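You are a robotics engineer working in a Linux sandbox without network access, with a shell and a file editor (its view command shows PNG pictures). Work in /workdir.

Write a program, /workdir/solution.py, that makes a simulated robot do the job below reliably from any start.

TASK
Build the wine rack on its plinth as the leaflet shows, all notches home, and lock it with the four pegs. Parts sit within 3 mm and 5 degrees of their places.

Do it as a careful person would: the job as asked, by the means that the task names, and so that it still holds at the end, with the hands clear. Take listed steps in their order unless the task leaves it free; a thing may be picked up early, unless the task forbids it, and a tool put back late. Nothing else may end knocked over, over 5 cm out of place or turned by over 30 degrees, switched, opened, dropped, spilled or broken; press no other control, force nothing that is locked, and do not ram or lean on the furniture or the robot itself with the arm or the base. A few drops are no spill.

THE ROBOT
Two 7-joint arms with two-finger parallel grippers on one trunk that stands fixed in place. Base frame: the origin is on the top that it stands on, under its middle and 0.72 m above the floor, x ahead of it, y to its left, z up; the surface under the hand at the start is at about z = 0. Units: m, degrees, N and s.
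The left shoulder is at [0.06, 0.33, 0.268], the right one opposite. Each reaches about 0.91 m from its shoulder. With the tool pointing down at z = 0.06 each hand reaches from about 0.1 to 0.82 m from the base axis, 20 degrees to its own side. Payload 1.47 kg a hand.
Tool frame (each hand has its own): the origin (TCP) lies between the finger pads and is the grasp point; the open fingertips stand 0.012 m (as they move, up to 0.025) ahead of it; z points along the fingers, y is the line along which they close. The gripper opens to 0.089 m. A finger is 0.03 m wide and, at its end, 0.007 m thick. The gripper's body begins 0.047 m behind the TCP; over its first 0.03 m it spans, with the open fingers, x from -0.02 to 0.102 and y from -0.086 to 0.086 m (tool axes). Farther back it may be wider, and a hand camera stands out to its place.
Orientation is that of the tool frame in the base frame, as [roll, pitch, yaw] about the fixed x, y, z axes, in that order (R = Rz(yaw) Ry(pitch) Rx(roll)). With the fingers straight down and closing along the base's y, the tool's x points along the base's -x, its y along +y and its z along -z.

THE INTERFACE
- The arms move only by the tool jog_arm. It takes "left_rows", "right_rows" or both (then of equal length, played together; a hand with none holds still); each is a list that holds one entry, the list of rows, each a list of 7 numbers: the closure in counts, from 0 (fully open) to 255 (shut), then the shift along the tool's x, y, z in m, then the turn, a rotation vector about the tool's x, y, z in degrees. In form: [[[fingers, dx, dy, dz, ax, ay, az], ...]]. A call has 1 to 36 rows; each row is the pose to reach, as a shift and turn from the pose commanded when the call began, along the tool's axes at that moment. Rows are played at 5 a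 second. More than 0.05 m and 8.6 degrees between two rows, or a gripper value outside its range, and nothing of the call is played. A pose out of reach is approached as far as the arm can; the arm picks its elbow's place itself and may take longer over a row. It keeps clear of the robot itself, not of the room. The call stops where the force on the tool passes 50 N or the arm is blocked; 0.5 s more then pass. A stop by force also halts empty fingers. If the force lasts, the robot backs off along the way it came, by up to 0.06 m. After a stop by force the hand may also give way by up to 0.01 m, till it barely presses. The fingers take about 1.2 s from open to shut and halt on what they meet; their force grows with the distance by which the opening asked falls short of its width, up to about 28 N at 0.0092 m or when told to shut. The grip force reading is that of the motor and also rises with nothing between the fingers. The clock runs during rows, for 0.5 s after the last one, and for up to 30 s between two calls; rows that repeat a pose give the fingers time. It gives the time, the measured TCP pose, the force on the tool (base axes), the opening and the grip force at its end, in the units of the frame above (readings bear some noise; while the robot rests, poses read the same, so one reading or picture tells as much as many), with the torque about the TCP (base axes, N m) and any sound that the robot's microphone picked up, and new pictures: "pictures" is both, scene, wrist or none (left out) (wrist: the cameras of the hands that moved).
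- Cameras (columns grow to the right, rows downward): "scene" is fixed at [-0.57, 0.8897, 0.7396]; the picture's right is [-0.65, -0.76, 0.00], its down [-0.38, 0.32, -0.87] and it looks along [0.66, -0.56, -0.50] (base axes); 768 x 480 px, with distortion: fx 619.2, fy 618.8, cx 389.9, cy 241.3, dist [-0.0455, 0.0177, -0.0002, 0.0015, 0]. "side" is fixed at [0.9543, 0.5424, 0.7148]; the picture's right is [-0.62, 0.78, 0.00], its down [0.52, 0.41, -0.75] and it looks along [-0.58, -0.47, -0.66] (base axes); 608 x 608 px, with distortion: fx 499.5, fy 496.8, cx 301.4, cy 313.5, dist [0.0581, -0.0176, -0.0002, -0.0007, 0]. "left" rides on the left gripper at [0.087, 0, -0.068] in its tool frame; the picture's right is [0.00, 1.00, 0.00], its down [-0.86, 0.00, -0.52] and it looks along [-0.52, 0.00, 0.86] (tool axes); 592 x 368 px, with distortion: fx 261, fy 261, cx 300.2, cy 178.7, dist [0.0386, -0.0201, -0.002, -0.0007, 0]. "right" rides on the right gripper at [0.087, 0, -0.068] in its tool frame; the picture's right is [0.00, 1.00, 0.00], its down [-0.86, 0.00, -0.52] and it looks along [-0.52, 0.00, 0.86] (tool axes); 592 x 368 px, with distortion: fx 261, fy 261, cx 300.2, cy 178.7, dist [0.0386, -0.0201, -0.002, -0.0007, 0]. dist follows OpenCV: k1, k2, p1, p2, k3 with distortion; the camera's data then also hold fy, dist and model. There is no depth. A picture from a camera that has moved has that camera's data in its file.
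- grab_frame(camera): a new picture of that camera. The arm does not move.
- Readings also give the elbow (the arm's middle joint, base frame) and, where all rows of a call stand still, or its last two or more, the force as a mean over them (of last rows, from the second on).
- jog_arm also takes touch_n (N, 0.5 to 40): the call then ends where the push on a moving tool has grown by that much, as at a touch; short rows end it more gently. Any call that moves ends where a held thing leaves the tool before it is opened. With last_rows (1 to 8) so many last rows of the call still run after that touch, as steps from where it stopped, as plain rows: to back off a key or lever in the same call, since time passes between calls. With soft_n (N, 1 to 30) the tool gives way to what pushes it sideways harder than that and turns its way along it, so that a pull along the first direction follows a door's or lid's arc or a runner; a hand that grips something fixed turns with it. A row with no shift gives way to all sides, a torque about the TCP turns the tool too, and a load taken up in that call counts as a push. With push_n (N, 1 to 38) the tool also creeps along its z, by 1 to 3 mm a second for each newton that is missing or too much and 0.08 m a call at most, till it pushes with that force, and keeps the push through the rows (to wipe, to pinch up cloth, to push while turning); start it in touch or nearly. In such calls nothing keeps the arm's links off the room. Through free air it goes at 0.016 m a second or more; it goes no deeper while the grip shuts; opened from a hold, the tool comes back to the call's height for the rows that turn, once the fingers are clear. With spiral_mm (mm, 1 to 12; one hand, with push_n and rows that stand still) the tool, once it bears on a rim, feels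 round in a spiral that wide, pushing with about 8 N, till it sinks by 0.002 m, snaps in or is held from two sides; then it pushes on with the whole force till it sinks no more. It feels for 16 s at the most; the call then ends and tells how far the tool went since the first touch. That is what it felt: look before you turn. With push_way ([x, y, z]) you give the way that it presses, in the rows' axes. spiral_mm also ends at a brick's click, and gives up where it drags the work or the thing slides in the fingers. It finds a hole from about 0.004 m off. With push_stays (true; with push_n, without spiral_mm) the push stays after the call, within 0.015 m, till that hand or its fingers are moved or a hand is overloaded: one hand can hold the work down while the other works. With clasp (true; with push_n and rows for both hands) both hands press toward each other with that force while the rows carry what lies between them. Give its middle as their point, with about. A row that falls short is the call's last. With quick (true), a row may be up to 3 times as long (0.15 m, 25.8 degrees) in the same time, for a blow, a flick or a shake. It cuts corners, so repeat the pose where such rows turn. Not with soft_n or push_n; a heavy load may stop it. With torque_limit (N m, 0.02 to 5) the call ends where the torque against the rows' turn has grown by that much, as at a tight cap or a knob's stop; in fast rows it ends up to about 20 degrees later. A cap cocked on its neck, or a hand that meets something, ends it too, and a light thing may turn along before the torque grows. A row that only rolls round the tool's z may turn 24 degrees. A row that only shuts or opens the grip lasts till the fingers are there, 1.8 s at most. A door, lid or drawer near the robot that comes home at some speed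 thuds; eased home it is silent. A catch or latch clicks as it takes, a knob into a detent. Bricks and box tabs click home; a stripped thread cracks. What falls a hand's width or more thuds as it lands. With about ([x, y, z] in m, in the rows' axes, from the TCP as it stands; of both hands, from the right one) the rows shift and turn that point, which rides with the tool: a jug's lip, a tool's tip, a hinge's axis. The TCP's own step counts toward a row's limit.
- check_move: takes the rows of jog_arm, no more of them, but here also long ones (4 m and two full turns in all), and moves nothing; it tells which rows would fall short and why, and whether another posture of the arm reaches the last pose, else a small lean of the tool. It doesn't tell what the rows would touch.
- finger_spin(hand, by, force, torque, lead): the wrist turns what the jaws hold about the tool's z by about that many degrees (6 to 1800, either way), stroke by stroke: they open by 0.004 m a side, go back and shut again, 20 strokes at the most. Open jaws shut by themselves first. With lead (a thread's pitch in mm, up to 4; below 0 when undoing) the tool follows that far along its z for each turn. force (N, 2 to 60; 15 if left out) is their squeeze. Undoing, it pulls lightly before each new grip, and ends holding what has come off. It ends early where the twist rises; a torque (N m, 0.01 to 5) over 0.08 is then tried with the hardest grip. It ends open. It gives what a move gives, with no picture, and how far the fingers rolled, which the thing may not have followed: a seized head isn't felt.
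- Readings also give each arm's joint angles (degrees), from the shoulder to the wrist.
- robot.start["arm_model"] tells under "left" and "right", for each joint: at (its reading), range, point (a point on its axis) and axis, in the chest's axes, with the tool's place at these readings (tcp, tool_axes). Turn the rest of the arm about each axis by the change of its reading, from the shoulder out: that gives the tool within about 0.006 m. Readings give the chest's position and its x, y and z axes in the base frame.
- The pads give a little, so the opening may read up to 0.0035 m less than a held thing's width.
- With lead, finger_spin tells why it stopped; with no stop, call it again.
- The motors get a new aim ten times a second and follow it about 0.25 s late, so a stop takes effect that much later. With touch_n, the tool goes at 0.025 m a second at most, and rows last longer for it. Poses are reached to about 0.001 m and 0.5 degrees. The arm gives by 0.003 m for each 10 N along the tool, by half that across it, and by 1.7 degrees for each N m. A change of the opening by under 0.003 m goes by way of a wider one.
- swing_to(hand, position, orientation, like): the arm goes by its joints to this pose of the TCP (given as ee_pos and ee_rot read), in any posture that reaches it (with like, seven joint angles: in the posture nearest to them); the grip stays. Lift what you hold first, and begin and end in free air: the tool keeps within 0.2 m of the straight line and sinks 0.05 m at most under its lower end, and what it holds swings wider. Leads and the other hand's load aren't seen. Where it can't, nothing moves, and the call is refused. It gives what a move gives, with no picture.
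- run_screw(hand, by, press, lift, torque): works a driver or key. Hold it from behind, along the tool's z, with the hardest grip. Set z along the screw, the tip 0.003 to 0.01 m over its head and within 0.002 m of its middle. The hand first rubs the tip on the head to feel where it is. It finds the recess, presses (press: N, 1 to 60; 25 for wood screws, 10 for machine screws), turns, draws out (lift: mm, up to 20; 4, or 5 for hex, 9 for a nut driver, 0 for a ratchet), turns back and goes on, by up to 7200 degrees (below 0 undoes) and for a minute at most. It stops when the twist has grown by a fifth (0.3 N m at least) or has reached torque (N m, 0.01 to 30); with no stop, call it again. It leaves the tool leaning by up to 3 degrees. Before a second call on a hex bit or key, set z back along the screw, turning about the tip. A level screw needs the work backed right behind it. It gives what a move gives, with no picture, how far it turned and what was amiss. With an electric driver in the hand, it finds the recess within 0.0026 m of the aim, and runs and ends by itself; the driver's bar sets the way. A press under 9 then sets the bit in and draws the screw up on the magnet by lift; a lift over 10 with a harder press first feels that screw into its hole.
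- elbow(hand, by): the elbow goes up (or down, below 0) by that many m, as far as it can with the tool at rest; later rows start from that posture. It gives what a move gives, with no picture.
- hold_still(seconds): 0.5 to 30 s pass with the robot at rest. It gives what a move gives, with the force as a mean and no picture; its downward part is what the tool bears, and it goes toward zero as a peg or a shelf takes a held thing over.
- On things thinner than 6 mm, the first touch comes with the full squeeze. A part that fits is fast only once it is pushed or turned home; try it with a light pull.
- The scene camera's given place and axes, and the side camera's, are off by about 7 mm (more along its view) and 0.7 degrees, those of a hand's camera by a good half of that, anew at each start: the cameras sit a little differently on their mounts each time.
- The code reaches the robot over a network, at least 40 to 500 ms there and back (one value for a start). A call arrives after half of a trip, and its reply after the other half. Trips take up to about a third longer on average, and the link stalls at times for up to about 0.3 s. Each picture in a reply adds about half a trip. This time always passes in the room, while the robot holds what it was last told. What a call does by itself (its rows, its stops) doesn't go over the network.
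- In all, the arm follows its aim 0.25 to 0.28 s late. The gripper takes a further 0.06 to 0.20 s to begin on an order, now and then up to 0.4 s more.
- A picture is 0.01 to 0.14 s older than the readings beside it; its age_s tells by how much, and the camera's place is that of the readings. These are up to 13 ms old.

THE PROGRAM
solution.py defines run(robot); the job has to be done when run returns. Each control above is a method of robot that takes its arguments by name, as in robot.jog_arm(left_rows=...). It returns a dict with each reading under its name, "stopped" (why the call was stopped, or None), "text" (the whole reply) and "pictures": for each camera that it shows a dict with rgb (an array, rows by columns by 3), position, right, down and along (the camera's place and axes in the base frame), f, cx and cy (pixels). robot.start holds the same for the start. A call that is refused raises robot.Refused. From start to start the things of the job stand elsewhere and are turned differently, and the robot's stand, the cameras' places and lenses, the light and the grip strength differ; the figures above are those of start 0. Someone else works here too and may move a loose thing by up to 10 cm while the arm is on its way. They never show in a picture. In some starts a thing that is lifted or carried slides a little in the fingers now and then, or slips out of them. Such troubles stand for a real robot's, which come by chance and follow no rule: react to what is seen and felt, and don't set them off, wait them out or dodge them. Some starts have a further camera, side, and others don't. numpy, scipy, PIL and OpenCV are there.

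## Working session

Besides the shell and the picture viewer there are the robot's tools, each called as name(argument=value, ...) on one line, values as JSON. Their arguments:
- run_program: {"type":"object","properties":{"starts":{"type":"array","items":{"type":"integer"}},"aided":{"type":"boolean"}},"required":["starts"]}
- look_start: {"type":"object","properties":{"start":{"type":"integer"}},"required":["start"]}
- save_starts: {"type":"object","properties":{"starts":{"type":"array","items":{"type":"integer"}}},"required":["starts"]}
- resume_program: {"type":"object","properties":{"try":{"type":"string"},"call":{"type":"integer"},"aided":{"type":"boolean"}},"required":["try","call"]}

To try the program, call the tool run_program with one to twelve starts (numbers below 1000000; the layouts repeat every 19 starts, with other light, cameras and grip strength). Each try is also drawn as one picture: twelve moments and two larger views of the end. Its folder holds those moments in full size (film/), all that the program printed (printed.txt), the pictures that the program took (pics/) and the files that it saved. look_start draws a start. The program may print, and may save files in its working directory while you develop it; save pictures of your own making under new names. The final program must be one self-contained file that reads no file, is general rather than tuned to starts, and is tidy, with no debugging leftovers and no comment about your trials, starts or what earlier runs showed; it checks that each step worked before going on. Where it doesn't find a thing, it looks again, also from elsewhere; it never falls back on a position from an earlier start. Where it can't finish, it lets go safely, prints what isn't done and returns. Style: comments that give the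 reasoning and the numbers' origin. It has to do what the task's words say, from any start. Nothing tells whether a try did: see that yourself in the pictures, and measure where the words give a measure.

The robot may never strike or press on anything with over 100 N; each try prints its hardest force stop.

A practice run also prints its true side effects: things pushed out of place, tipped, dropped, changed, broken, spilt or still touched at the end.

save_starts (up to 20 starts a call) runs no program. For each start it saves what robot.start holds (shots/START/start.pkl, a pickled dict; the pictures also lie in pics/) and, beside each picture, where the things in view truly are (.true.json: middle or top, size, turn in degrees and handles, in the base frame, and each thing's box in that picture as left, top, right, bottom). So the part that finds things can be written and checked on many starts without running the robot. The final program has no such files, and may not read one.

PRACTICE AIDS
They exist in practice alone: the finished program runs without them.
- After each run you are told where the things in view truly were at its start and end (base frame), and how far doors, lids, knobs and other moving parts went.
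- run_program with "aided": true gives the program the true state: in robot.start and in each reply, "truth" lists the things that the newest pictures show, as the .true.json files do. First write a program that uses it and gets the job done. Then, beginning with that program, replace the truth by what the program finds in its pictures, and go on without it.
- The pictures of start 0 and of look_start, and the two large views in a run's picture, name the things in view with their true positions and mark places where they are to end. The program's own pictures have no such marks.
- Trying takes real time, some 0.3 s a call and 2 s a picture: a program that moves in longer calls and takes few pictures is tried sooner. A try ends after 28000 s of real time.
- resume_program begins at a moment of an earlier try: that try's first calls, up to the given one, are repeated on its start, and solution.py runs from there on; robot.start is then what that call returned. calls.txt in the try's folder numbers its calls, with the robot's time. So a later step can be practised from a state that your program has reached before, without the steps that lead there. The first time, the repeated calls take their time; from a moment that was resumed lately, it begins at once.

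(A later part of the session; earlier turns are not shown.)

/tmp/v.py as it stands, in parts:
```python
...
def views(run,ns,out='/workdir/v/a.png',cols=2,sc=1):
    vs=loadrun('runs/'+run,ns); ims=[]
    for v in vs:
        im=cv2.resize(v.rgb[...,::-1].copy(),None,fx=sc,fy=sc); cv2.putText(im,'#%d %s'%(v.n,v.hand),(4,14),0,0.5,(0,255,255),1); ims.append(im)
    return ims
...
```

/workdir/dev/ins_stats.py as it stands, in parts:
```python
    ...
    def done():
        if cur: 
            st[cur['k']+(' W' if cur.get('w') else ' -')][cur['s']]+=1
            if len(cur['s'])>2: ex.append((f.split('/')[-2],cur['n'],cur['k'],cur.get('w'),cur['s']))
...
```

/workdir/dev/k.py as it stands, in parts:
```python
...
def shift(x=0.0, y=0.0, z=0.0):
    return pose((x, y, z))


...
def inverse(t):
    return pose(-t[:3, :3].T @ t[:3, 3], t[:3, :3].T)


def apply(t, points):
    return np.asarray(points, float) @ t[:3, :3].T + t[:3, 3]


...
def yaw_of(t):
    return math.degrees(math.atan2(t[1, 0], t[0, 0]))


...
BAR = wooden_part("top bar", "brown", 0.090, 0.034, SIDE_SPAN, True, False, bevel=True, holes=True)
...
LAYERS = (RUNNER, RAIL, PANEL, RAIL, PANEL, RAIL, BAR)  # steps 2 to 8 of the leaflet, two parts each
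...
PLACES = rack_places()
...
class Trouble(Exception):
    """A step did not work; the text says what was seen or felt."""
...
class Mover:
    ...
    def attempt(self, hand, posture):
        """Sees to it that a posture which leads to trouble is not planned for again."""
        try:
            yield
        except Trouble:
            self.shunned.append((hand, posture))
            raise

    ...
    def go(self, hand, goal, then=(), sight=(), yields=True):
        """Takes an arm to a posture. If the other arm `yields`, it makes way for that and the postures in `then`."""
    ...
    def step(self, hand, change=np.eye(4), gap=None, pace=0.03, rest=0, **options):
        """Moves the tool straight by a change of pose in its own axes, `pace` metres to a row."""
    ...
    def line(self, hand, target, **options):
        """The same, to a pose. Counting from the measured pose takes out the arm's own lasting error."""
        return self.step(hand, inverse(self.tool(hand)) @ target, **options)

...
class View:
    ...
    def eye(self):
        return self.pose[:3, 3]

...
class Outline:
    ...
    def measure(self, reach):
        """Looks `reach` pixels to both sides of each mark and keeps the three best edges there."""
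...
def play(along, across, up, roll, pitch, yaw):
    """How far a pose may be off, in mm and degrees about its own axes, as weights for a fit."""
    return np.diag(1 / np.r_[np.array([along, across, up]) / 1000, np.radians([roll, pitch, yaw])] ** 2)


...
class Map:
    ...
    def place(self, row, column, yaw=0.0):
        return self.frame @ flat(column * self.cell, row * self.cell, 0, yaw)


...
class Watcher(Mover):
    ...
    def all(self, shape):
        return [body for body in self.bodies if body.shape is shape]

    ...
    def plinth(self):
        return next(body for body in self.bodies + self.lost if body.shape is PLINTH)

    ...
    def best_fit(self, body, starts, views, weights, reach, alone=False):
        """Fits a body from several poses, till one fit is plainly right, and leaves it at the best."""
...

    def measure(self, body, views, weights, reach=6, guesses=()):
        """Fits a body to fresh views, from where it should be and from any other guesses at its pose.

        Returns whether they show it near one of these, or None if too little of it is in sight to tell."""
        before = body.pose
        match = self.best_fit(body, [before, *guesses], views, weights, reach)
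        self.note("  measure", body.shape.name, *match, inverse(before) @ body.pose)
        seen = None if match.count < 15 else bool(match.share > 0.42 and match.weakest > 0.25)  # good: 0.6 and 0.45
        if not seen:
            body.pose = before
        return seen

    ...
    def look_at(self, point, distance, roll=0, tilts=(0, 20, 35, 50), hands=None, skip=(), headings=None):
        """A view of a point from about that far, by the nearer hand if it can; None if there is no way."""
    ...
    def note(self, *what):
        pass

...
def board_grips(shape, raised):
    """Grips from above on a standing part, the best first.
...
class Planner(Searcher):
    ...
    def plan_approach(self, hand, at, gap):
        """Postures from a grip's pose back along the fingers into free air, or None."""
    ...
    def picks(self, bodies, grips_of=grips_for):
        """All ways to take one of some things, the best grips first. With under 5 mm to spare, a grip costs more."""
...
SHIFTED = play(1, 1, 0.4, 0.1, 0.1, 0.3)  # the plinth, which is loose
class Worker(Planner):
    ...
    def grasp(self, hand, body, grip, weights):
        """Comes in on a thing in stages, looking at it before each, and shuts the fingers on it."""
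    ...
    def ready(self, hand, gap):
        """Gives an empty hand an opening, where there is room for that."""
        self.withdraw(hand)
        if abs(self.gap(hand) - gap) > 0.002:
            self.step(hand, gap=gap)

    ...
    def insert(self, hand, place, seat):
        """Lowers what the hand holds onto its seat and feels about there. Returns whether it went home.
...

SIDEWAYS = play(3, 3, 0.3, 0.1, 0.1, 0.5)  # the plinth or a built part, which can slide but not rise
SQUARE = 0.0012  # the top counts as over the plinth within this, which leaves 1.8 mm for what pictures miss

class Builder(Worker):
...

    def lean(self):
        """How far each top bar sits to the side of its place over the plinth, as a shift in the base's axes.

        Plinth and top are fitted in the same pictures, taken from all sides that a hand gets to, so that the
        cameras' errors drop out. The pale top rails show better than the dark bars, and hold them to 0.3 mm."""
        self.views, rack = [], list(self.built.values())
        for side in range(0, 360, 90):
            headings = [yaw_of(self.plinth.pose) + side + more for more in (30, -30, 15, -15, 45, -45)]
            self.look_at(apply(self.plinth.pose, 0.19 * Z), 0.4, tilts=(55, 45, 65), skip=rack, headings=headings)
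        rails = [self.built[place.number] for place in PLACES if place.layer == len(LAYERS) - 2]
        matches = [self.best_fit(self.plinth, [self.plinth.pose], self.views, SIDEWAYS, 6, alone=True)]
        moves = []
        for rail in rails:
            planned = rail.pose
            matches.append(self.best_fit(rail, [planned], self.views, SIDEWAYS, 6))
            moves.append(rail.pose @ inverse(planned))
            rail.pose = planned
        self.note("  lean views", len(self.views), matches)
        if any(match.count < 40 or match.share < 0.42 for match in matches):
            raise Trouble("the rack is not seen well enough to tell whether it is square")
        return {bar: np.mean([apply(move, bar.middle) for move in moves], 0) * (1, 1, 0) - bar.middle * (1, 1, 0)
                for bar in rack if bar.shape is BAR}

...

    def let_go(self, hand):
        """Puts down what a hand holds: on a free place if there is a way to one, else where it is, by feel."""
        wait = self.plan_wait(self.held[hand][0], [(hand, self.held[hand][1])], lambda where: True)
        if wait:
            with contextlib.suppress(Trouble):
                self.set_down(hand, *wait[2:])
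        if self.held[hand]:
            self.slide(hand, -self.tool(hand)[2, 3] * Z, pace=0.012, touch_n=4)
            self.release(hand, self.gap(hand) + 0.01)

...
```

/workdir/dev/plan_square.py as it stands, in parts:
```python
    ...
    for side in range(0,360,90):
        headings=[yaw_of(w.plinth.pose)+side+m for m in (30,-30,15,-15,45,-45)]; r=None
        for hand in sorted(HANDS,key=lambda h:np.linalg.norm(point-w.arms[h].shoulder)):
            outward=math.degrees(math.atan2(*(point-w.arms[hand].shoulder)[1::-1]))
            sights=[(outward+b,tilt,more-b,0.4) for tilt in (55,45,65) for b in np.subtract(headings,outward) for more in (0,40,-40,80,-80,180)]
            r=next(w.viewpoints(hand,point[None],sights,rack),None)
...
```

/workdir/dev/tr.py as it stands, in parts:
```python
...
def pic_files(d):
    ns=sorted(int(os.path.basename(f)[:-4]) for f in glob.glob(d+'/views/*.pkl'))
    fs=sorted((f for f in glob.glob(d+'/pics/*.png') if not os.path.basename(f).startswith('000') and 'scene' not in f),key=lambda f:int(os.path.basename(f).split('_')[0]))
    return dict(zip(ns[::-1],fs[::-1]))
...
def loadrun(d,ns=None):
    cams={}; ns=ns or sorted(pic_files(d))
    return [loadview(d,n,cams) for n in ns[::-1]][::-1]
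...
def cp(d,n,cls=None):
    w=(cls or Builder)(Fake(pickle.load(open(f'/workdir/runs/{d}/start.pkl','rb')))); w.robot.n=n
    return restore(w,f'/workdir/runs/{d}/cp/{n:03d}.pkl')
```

View /workdir/v/lean_views.png

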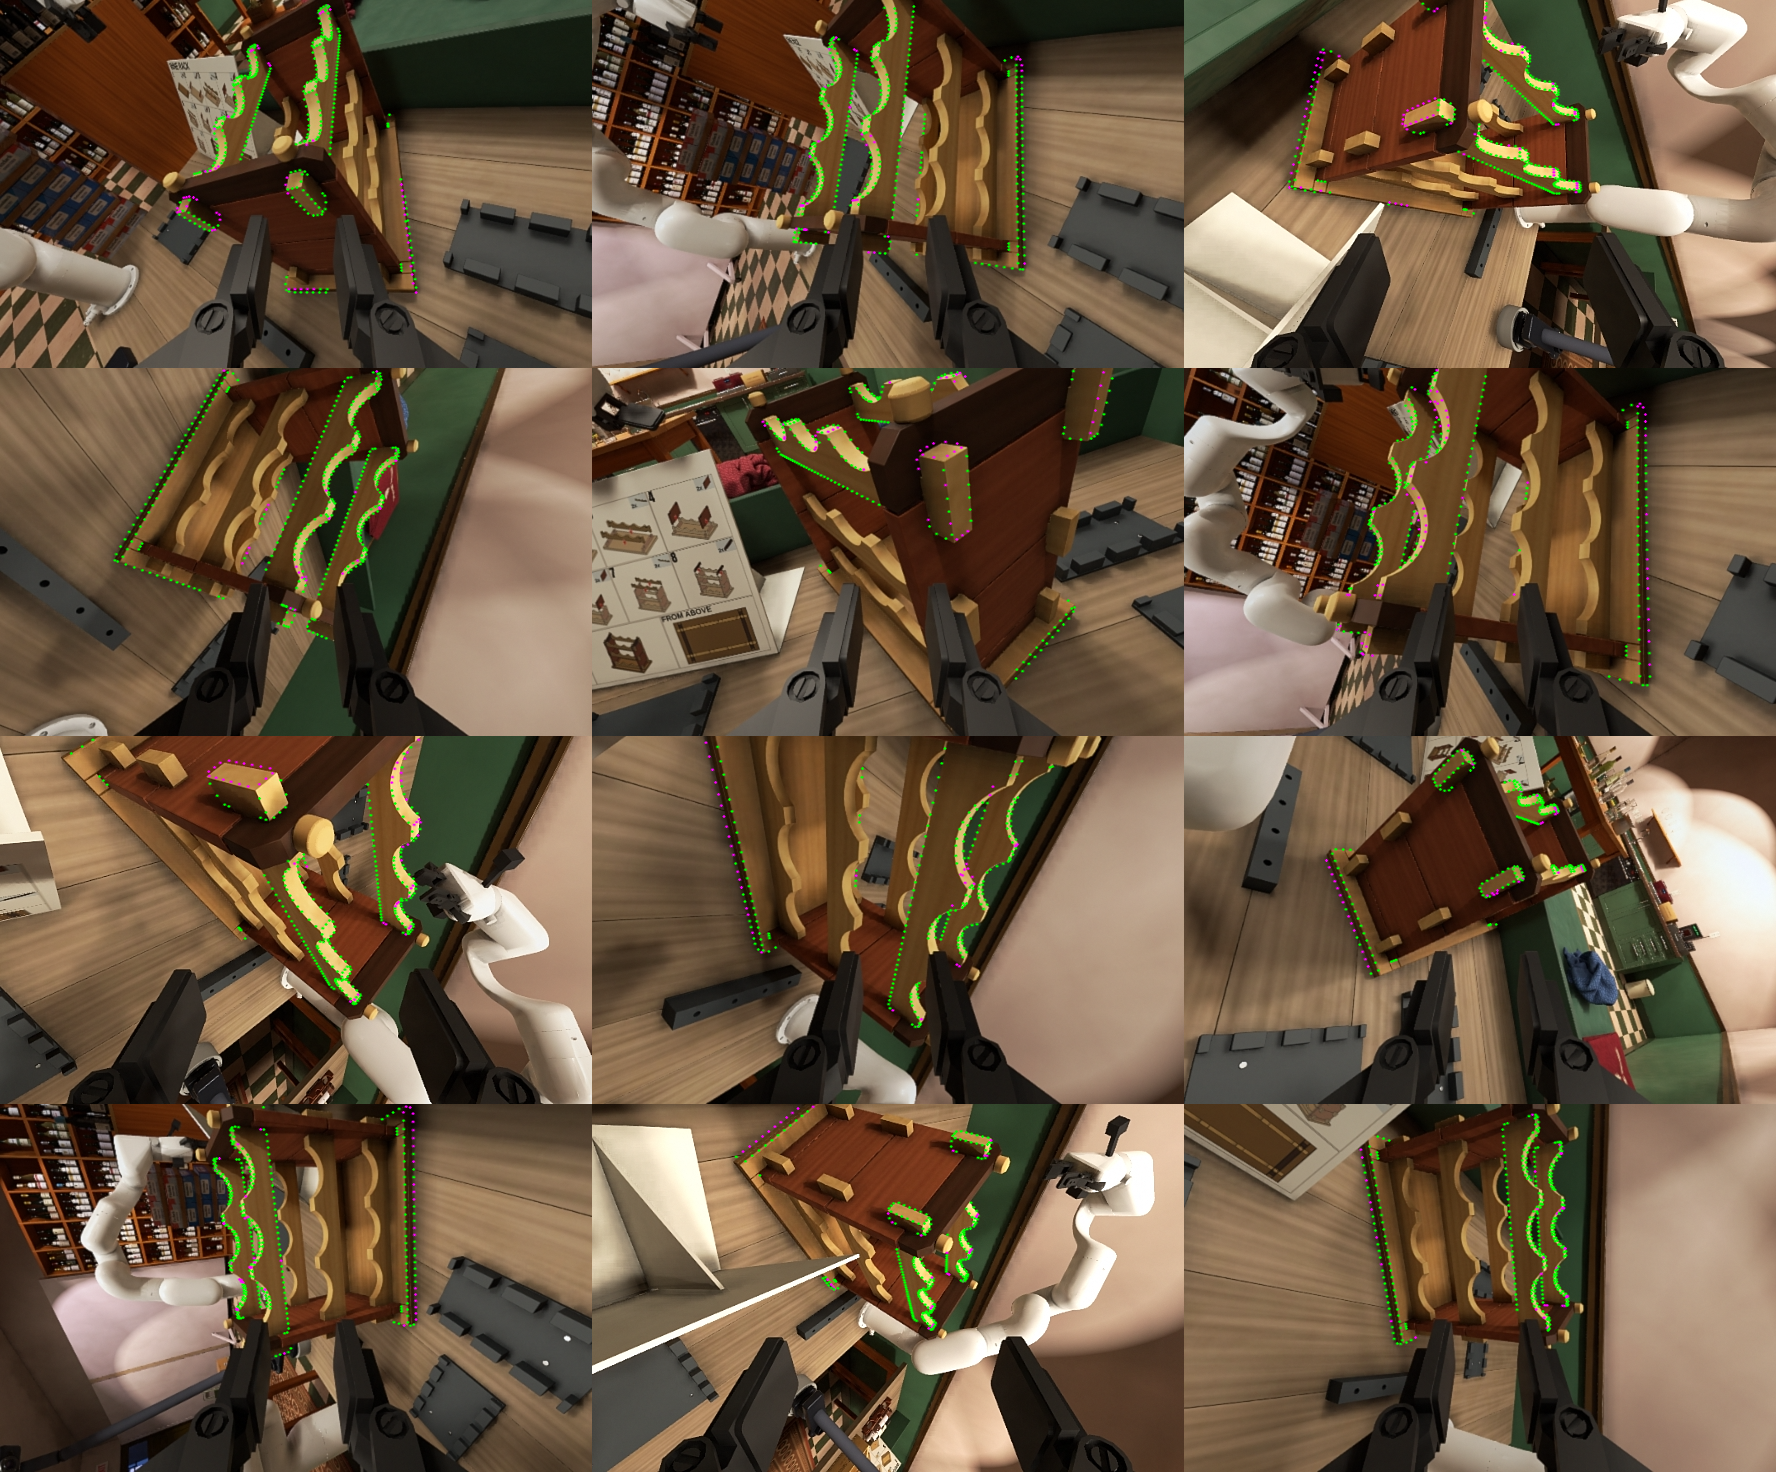

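```bash
cd /workdir && python3 - <<'E'
p='src/60_watch.py'; s=open(p).read()
s=s.replace('def measure(self, body, views, weights, reach=6, guesses=()):','def measure(self, body, views, weights, reach=6, guesses=(), alone=False):')
s=s.replace('match = self.best_fit(body, [before, *guesses], views, weights, reach)','match = self.best_fit(body, [before, *guesses], views, weights, reach, alone)')
open(p,'w').write(s)
p='src/85_build.py'; s=open(p).read()
a,b=s.index('    def lean(self):'),s.index('    def let_go(self')
s=s[:a]+'''    def look_round(self, aside):
        """Views of the whole rack from each side that a hand gets to, some degrees `aside` from square on."""
        self.views = []
        for side in range(0, 360, 90):
            headings = [yaw_of(self.plinth.pose) + side + aside * share for share in (1, 0.5, -1, -0.5, 1.5, -1.5)]
            self.look_at(apply(self.plinth.pose, 0.18 * Z), 0.44, tilts=(58, 48, 68), skip=self.built.values(),
                         headings=headings)
        return self.views

    def lean(self, views):
        """How far each top bar sits to the side of its place over the plinth, as a shift in the base's axes.

        Plinth and top are fitted in the same views. A single one takes an error of height for a shift; those from
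        several sides cancel it. The pale top rails show better than the dark bars, and hold these to 0.3 mm."""
        seen, moves = [len(views) > 1, self.measure(self.plinth, views, SIDEWAYS, alone=True)], []
        for rail in [self.built[place.number] for place in PLACES if place.layer == len(LAYERS) - 2]:
            planned = rail.pose
            seen.append(self.measure(rail, views, SIDEWAYS))
            moves.append(rail.pose @ inverse(planned))
            rail.pose = planned
        if not all(seen):
            raise Trouble("the rack is not seen well enough to tell whether it stands square")
        return {bar: (np.mean([apply(move, bar.middle) for move in moves], 0) - bar.middle) * (1, 1, 0)
                for bar in self.all(BAR)}

    def nudge(self, bar, off):
        """Takes hold of a built top bar that is `off` its place and slides it back, with the layers under it."""
        planned, level = bar.pose, [grip for grip in board_grips(BAR, True) if np.allclose(grip.before, grip.after)]
        for hand, _, grip in self.picks([bar], lambda _: level):
            approach = self.plan_approach(hand, planned @ grip.before, grip.gap)
            if approach is not None:
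                break
        else:
            raise Trouble("no way to take hold of the %s" % bar)
        self.note("nudge", hand, off * 1000, grip.after, grip.gap)
        self.ready(hand, grip.gap)
        self.go(hand, approach[-1], then=approach)
        try:
            bar.pose = shift(*off) @ planned
            with self.attempt(hand, approach[0]):
                self.grasp(hand, bar, grip, SHIFTED)
            target = shift(*-off) @ bar.pose @ inverse(self.held[hand][1])
        finally:
            bar.pose, self.held[hand] = planned, None  # it stays a part of the rack
        self.line(hand, target, pace=0.001, touch_n=6)  # the layers that slide weigh less than that
        self.step(hand, gap=grip.gap, rest=1)
        self.step(hand, shift(z=-0.06), pace=0.015)

    def square_up(self):
        """Brings the top of the rack over the plinth, one end at a time, till the pictures show it there.

        Each joint has 0.3 mm of play either way and the grooves more, and every part that is fitted drags the ones
        under it a little. Over seven layers that can add up to the 3 mm by which a part may be off."""
        for aside in (30, -30) * 3:
            try:
                bar, off = max(self.lean(self.look_round(aside)).items(), key=lambda item: np.linalg.norm(item[1]))
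                self.note("lean", len(self.views), bar, off * 1000)
                if np.linalg.norm(off) < SQUARE:
                    return
                self.nudge(bar, off)
            except Trouble as trouble:
                print("Setback:", trouble)
        raise Trouble("the rack's top may still be to the side of its place")

'''+s[b:]
s=s.replace('''SIDEWAYS = play(3, 3, 0.3, 0.1, 0.1, 0.5)  # the plinth or a built part, which can slide but not rise
SQUARE = 0.0012  # the top counts as over the plinth within this, which leaves 1.8 mm for what pictures miss''',
'''SIDEWAYS = play(3, 3, 1, 0.1, 0.2, 0.5)  # the plinth or a built part, which can slide but not rise
SQUARE = 0.0012  # with the top this near its place, the joints' play keeps every layer under it within 2.4 mm''')
open(p,'w').write(s)
E
cat src/[0-8]*.py > dev/k.py; sed -n 1,16p src/10_math.py
cat > dev/t_lean.py <<'E'
import sys,os; sys.path.insert(0,'/workdir/dev')
import tr; from k import *
np.set_printoptions(suppress=True,precision=2)
d='045_start97'; n=max(int(f[:-4]) for f in os.listdir(f'runs/{d}/cp')); w=tr.cp(d,n); P0=w.plinth.pose
ns=[m for m in sorted(tr.pic_files('runs/'+d)) if m>=1203]; V=tr.loadrun('runs/'+d,ns)
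def est(views,start=np.eye(4)):
    w.plinth.pose=P0@start
    try: return np.ravel([o[:2]*1000 for o in w.lean(views).values()])
    except Trouble as e: return np.full(4,np.nan)
ref=est(V); print('all',ref)
for m in (4,3,2):
    e=np.array([est(list(c))-ref for i in (0,8) for c in itertools.combinations(V[i:i+4],m)]).reshape(-1,2)
    print(m,'views: rms %.2f max %.2f'%(np.sqrt(np.nanmean((e**2).sum(1))),np.nanmax(np.linalg.norm(e,axis=1))),np.isnan(e).sum())
for s in ((2.5,0),(0,-2.5),(-2.3,2.3)): print('plinth guess off',s,est(V[:4],shift(s[0]/1000,s[1]/1000))-ref)
for s in ((3,0),(0,-3),(-2.5,2.5)):   # the rails' planned places shifted: the same as a top that is off by -s
    keep={k_:w.built[k_].on_base for k_ in (10,11)}; w.plinth.pose=P0
    for k_ in keep: w.built[k_].pose=shift(s[0]/1000,s[1]/1000)@w.built[k_].pose
    print('top off by',-np.array(s),est(V[:4])-ref)
    for k_ in keep: w.built[k_].on_base=keep[k_]
print('no views',est([]))
E
python3 dev/t_lean.py
sed -i 's/0.19\*Z/0.18*Z/; s/(30,-30,15,-15,45,-45)/(30,15,-30,-15,45,-45)/; s/more-b,0.4) for tilt in (55,45,65)/more-b,0.44) for tilt in (58,48,68)/' dev/plan_square.py
python3 dev/plan_square.py $(ls runs | grep ^038_) 027_start51 027_start52 027_start54 027_start55 027_start56 022_start34 021_start31; cat dev/sim_plan.py | head -60
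```

```text
"""Builds the wine rack on its plinth as the leaflet shows, and locks it with the four pegs.

The hands' cameras first survey the bench. Known shapes are found in the pictures by their colour and then fitted by
their edges, which also corrects the cameras' mounts. Then, part by part in the leaflet's order, a grip and a free way
are planned, the part is taken, measured in the hand together with its seat, lowered home by feel and looked at again.
Whatever is not where it should be counts as lost, and is sought before anything else is done.

Each class builds on the one before: Mover (arms), Watcher (pictures), Searcher (lost things), Planner (grips and
places), Worker (taking and putting) and Builder (the job).
"""

import collections
import contextlib
import functools
import itertools
import math
all [ 0.17  0.03 -0.04  0.47]
4 views: rms 0.23 max 0.27 0
3 views: rms 0.39 max 0.77 0
2 views: rms 0.59 max 1.14 0
plinth guess off (2.5, 0) [-0.18 -0.15 -0.17 -0.16]
plinth guess off (0, -2.5) [-0.16 -0.16 -0.16 -0.15]
plinth guess off (-2.3, 2.3) [-0.13 -0.15 -0.13 -0.14]
top off by [-3  0] [-3.13 -0.14 -3.13 -0.14]
top off by [0 3] [-0.17  2.84 -0.17  2.85]
top off by [ 2.5 -2.5] [ 2.36 -2.62  2.37 -2.64]
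no views [nan nan nan nan]
038_start100 5 l[-32 -19  41] l[ 19 -32  41] l[ 32 -19  41] l[-26  26  41] ['l x0 c1.1', 'l x0 c1.1'] 0.4s
038_start101 6 l[ 19 -32  41] l[32 19 41] l[19 32 41] ['l x0 c1.1', 'l x-10 c3.0'] 0.4s
038_start102 7 l[-32  19  41] l[32 19 41] l[-19  32  41] ['l x0 c1.1', 'l x0 c1.1'] 0.4s
038_start103 8 l[-32  19  41] l[32 19 41] l[-19  32  41] ['l x0 c1.1', 'l x0 c1.1'] 0.4s
038_start104 9 l[-32 -19  41] l[ 10 -36  41] l[ 32 -19  41] l[-26  26  41] ['l x0 c1.1', 'l x0 c1.1'] 0.3s
038_start105 10 r[-32 -19  41] r[ 19 -32  41] r[-19  32  41] ['r x10 c3.0', 'l x0 c1.1'] 0.4s
038_start106 11 l[-26 -26  41] l[ 19 -32  41] l[32 19 41] l[19 32 41] ['l x0 c1.1', 'l x0 c1.1'] 0.2s
038_start95 0 r[-32 -19  41] r[ 19 -32  41] r[32 19 41] r[26 26 41] ['l x0 c1.1', 'l x0 c1.1'] 0.2s
038_start96 1 r[-32  19  41] l[ 19 -32  41] l[32 19 41] l[19 32 41] ['l x0 c1.1', 'l x0 c1.1'] 0.3s
038_start97 2 r[-32 -19  41] r[-19 -32  41] l[32 19 42] r[-19  32  41] ['r x0 c1.1', 'r x0 c1.1'] 0.3s
038_start98 3 l[-32 -19  41] l[-19 -32  41] l[26 26 41] l[-19  32  41] ['l x0 c1.1', 'l x0 c1.1'] 0.2s
038_start99 4 r[-32 -19  41] r[ 19 -32  41] r[ 32 -19  41] l[-19  32  41] ['l x0 c1.1', 'r x0 c1.1'] 0.3s
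027_start51 13 l[-32 -19  41] l[ 19 -32  41] l[ 32 -19  41] l[-26  26  41] ['l x0 c1.1', 'l x0 c1.1'] 0.2s
027_start52 14 l[-32 -19  41] l[ 10 -36  41] l[32 19 41] l[26 26 41] ['l x0 c1.1', 'l x0 c1.1'] 0.3s
027_start54 16 l[-32  19  41] l[32 19 41] l[-19  32  41] ['l x0 c1.1', 'l x0 c1.1'] 0.4s
027_start55 17 r[-32 -19  41] r[ 19 -32  41] r[ 23 -23  47] r[-19  32  41] ['r x0 c1.1', 'r x0 c1.1'] 0.3s
027_start56 18 l[-32 -19  41] r[ 19 -32  41] r[32 19 41] r[-10  36  41] ['l x0 c1.1', 'r x0 c1.1'] 0.3s
022_start34 15 r[-32 -19  41] r[ 10 -36  41] r[-19  32  41] ['l x0 c1.1', 'r x0 c1.1'] 0.4s
021_start31 12 l[-32 -19  41] l[ 19 -32  41] l[ 32 -19  41] ['l x0 c1.1', 'l x0 c1.1'] 0.3s
# dry run of the whole job with perfect execution: planning and routes only
import sys,time; sys.path.insert(0,'/workdir/dev')
from tr import *
from tr import _P
class Dry(Builder):
    def note(s,*a): pass
    def setq(s,h,q):
        s.last[h+'_joint angles']=list(q); T=s.arms[h].forward(q)[0]
        s.last[h+'_ee_pos']=T[:3,3]; s.last[h+'_ee_rot']=Rotation.from_matrix(T[:3,:3]).as_euler('xyz',degrees=True)
    def slide(s,h,way,**k): s.setq(h,s.arms[h].posture(shift(*way)@s.tool(h),s.joints(h)))
    def follow(s,h,way): s.setq(h,way[-1])
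    def take(s,p):
        s.last[p.hand+'_finger_gap']=p.grip.gap; s.go(p.hand,p.approach[0],then=[*p.approach,*p.lift]); s.setq(p.hand,p.lift[-1]); s.last[p.hand+'_finger_gap']=0.014
        s.held[p.hand]=p.body,inverse(p.grip.after); s.out.append('%s%s%.0f'%({PANEL:'P',RAIL:'R',RUNNER:'U',BAR:'B',PEG:'g'}[p.body.shape],p.hand[0],p.grip.cost))
    def drop(s,h,put):
        (abs(s.joints(h)-put.postures[0]).max()<1 or s.go(h,put.postures[0],then=put.postures)); s.setq(h,put.postures[-1]); s.last[h+'_finger_gap']=put.gap; b=s.held[h][0]; s.held[h]=None; return b
    def fit_in(s,h,place,put):
        s.go(h,put.postures[0],then=put.postures); b=s.held[h][0]; e=(b.shape.high[0]-0.02)*(b.shape is not PEG)
        ok=s.stand_by(h,place,put)
        if ok:
            eye=apply(s.tool(other(h))@s.cameras[other(h)].mount,np.zeros(3)); d=eye-put.target[:3,3]; s.out[-1]+='/%.0f,%.0f'%(np.linalg.norm(d)*100,math.degrees(math.acos(abs(unit(d)@s.tool(h)[:3,1]))))
        else: s.out[-1]+='/BLIND'
        b=s.drop(h,put); b.base,b.on_base=s.plinth,place.slot; s.built[place.number]=b
    def set_down(s,h,where,put):
        b=s.drop(h,put); b.pose=where; s.out[-1]+='>(%.2f,%.2f)'%tuple(b.middle[:2])
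def dry(s):
    w=mover(s,Dry); w.robot.n=0; return restore(w,'/tmp/dry%d.pkl'%s)
def save(w,path):
    d={k:x for k,x in w.__dict__.items() if k not in SKIP}; d['last']={k:x for k,x in w.last.items() if k not in('pictures','arm_model')}
    with open(path,'wb') as f:
        p=_P(f); p.dump(d); i=0
        while i<len(p.objs): p.dump(p.objs[i].__dict__); i+=1
for s in map(int,sys.argv[1:] if __name__=='__main__' else []):
    w=mover(s,Dry); w.last=dict(w.last); w.bodies=lay(s); w.bench=w.all(BENCH)[0]; w.out=[]; t=time.process_time(); fails=0
    for h in HANDS: w.cameras[h]=cp('011_start3',51).cameras[h]
    for h in HANDS: w.setq(h,np.array([25*(s==18 and h=="left"),-20+15*(s==18),0,110,0,90,0.]))
    while len(w.built)<18 and fails<3 and len(w.out)<40:
        t1=time.process_time()
        if not fails: save(w,'/tmp/dry%d.pkl'%s)
        try: w.advance(); fails=0; w.shunned=[]
        except Trouble as e: w.out.append('[%s]'%e); fails+=1
        if time.process_time()-t1>8: w.out.append('{%.0fs}'%(time.process_time()-t1))
    print(s,len(w.built),'%.0fs'%(time.process_time()-t),' '.join(w.out),flush=True)
```

```bash
cd /workdir && python3 - <<'E'
p='src/10_math.py'; s=open(p).read()
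s=s.replace('''Whatever is not where it should be counts as lost, and is sought before anything else is done.
''','''Whatever is not where it should be counts as lost, and is sought before anything else is done. Last, the rack's top is
measured against the plinth and slid back over it, should the play in the joints have added up.
''')
open(p,'w').write(s)
p='src/85_build.py'; s=open(p).read()
s=s.replace("# the layers that slide weigh less than that","# the upper layers weigh about 9 N and slide with half that")
open(p,'w').write(s)
E
cat src/[0-8]*.py > dev/k.py; python3 dev/final.py && cp solution.py dev/final_046.py && rm -rf src_046 && cp -r src src_046 && python3 -c "import solution" && diff dev/final_044.py solution.py; grep -n "note(\|pickle\|open(\|truth" solution.py; md5sum solution.py
```

```text
2791 lines; longest 120
6c6,7
< Whatever is not where it should be counts as lost, and is sought before anything else is done.
---
> Whatever is not where it should be counts as lost, and is sought before anything else is done. Last, the rack's top is
> measured against the plinth and slid back over it, should the play in the joints have added up.
1498c1499
<     def measure(self, body, views, weights, reach=6, guesses=()):
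---
>     def measure(self, body, views, weights, reach=6, guesses=(), alone=False):
1503c1504
<         match = self.best_fit(body, [before, *guesses], views, weights, reach)
---
>         match = self.best_fit(body, [before, *guesses], views, weights, reach, alone)
2075a2077,2086
>     def plan_approach(self, hand, at, gap):
>         """Postures from a grip's pose back along the fingers into free air, or None."""
>         if self.snug(hand, [at], gap) is None:
>             return None
>         for back in (0.075, 0.11, 0.15):
>             postures = self.snug(hand, [at @ shift(z=-d) for d in np.linspace(0, back, round(back / 0.018) + 1)], gap)
>             if postures is None or self.clearance(hand, postures[-1], gap)[0] > 0.02:
>                 return postures
>         return None
> 
2079,2088c2090,2091
<         if self.snug(hand, [at], grip.gap) is None:
<             return None
<         for back in (0.075, 0.11, 0.15):
<             approach = self.snug(hand, [at @ shift(z=-d) for d in np.linspace(0, back, round(back / 0.018) + 1)],
<                                  grip.gap)
<             if approach is None:
<                 return None
<             if self.clearance(hand, approach[-1], grip.gap)[0] > 0.02:
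<                 break
<         else:
---
>         approach = self.plan_approach(hand, at, grip.gap)
>         if approach is None:
2089a2093
>         back = apart(*self.arms[hand].forward(approach[[0, -1]]))[0]
2535a2540,2543
> SIDEWAYS = play(3, 3, 1, 0.1, 0.2, 0.5)  # the plinth or a built part, which can slide but not rise
> SQUARE = 0.0012  # with the top this near its place, the joints' play keeps every layer under it within 2.4 mm
> 
> 
2685a2694,2755
>     def look_round(self, aside):
>         """Views of the whole rack from each side that a hand gets to, some degrees `aside` from square on."""
>         self.views = []
>         for side in range(0, 360, 90):
>             headings = [yaw_of(self.plinth.pose) + side + aside * share for share in (1, 0.5, -1, -0.5, 1.5, -1.5)]
>             self.look_at(apply(self.plinth.pose, 0.18 * Z), 0.44, tilts=(58, 48, 68), skip=self.built.values(),
>                          headings=headings)
>         return self.views
> 
>     def lean(self, views):
>         """How far each top bar sits to the side of its place over the plinth, as a shift in the base's axes.
> 
>         Plinth and top are fitted in the same views. A single one takes an error of height for a shift; those from
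>         several sides cancel it. The pale top rails show better than the dark bars, and hold these to 0.3 mm."""
>         seen, moves = [len(views) > 1, self.measure(self.plinth, views, SIDEWAYS, alone=True)], []
>         for rail in [self.built[place.number] for place in PLACES if place.layer == len(LAYERS) - 2]:
>             planned = rail.pose
>             seen.append(self.measure(rail, views, SIDEWAYS))
>             moves.append(rail.pose @ inverse(planned))
>             rail.pose = planned
>         if not all(seen):
>             raise Trouble("the rack is not seen well enough to tell whether it stands square")
>         return {bar: (np.mean([apply(move, bar.middle) for move in moves], 0) - bar.middle) * (1, 1, 0)
>                 for bar in self.all(BAR)}
> 
>     def nudge(self, bar, off):
>         """Takes hold of a built top bar that is `off` its place and slides it back, with the layers under it."""
>         planned, level = bar.pose, [grip for grip in board_grips(BAR, True) if np.allclose(grip.before, grip.after)]
>         for hand, _, grip in self.picks([bar], lambda _: level):
>             approach = self.plan_approach(hand, planned @ grip.before, grip.gap)
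>             if approach is not None:
>                 break
>         else:
>             raise Trouble("no way to take hold of the %s" % bar)
>         self.ready(hand, grip.gap)
>         self.go(hand, approach[-1], then=approach)
>         try:
>             bar.pose = shift(*off) @ planned
>             with self.attempt(hand, approach[0]):
>                 self.grasp(hand, bar, grip, SHIFTED)
>             target = shift(*-off) @ bar.pose @ inverse(self.held[hand][1])
>         finally:
>             bar.pose, self.held[hand] = planned, None  # it stays a part of the rack
>         self.line(hand, target, pace=0.001, touch_n=6)  # the upper layers weigh about 9 N and slide with half that
>         self.step(hand, gap=grip.gap, rest=1)
>         self.step(hand, shift(z=-0.06), pace=0.015)
> 
>     def square_up(self):
>         """Brings the top of the rack over the plinth, one end at a time, till the pictures show it there.
> 
>         Each joint has 0.3 mm of play either way and the grooves more, and every part that is fitted drags the ones
>         under it a little. Over seven layers that can add up to the 3 mm by which a part may be off."""
>         for aside in (30, -30) * 3:
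>             try:
>                 bar, off = max(self.lean(self.look_round(aside)).items(), key=lambda item: np.linalg.norm(item[1]))
>                 if np.linalg.norm(off) < SQUARE:
>                     return
>                 self.nudge(bar, off)
>             except Trouble as trouble:
>                 print("Setback:", trouble)
>         raise Trouble("the rack's top may still be to the side of its place")
> 
2716a2787
>         builder.square_up()
4bb8ebf92034aa5d424d19e469795249  solution.py
```

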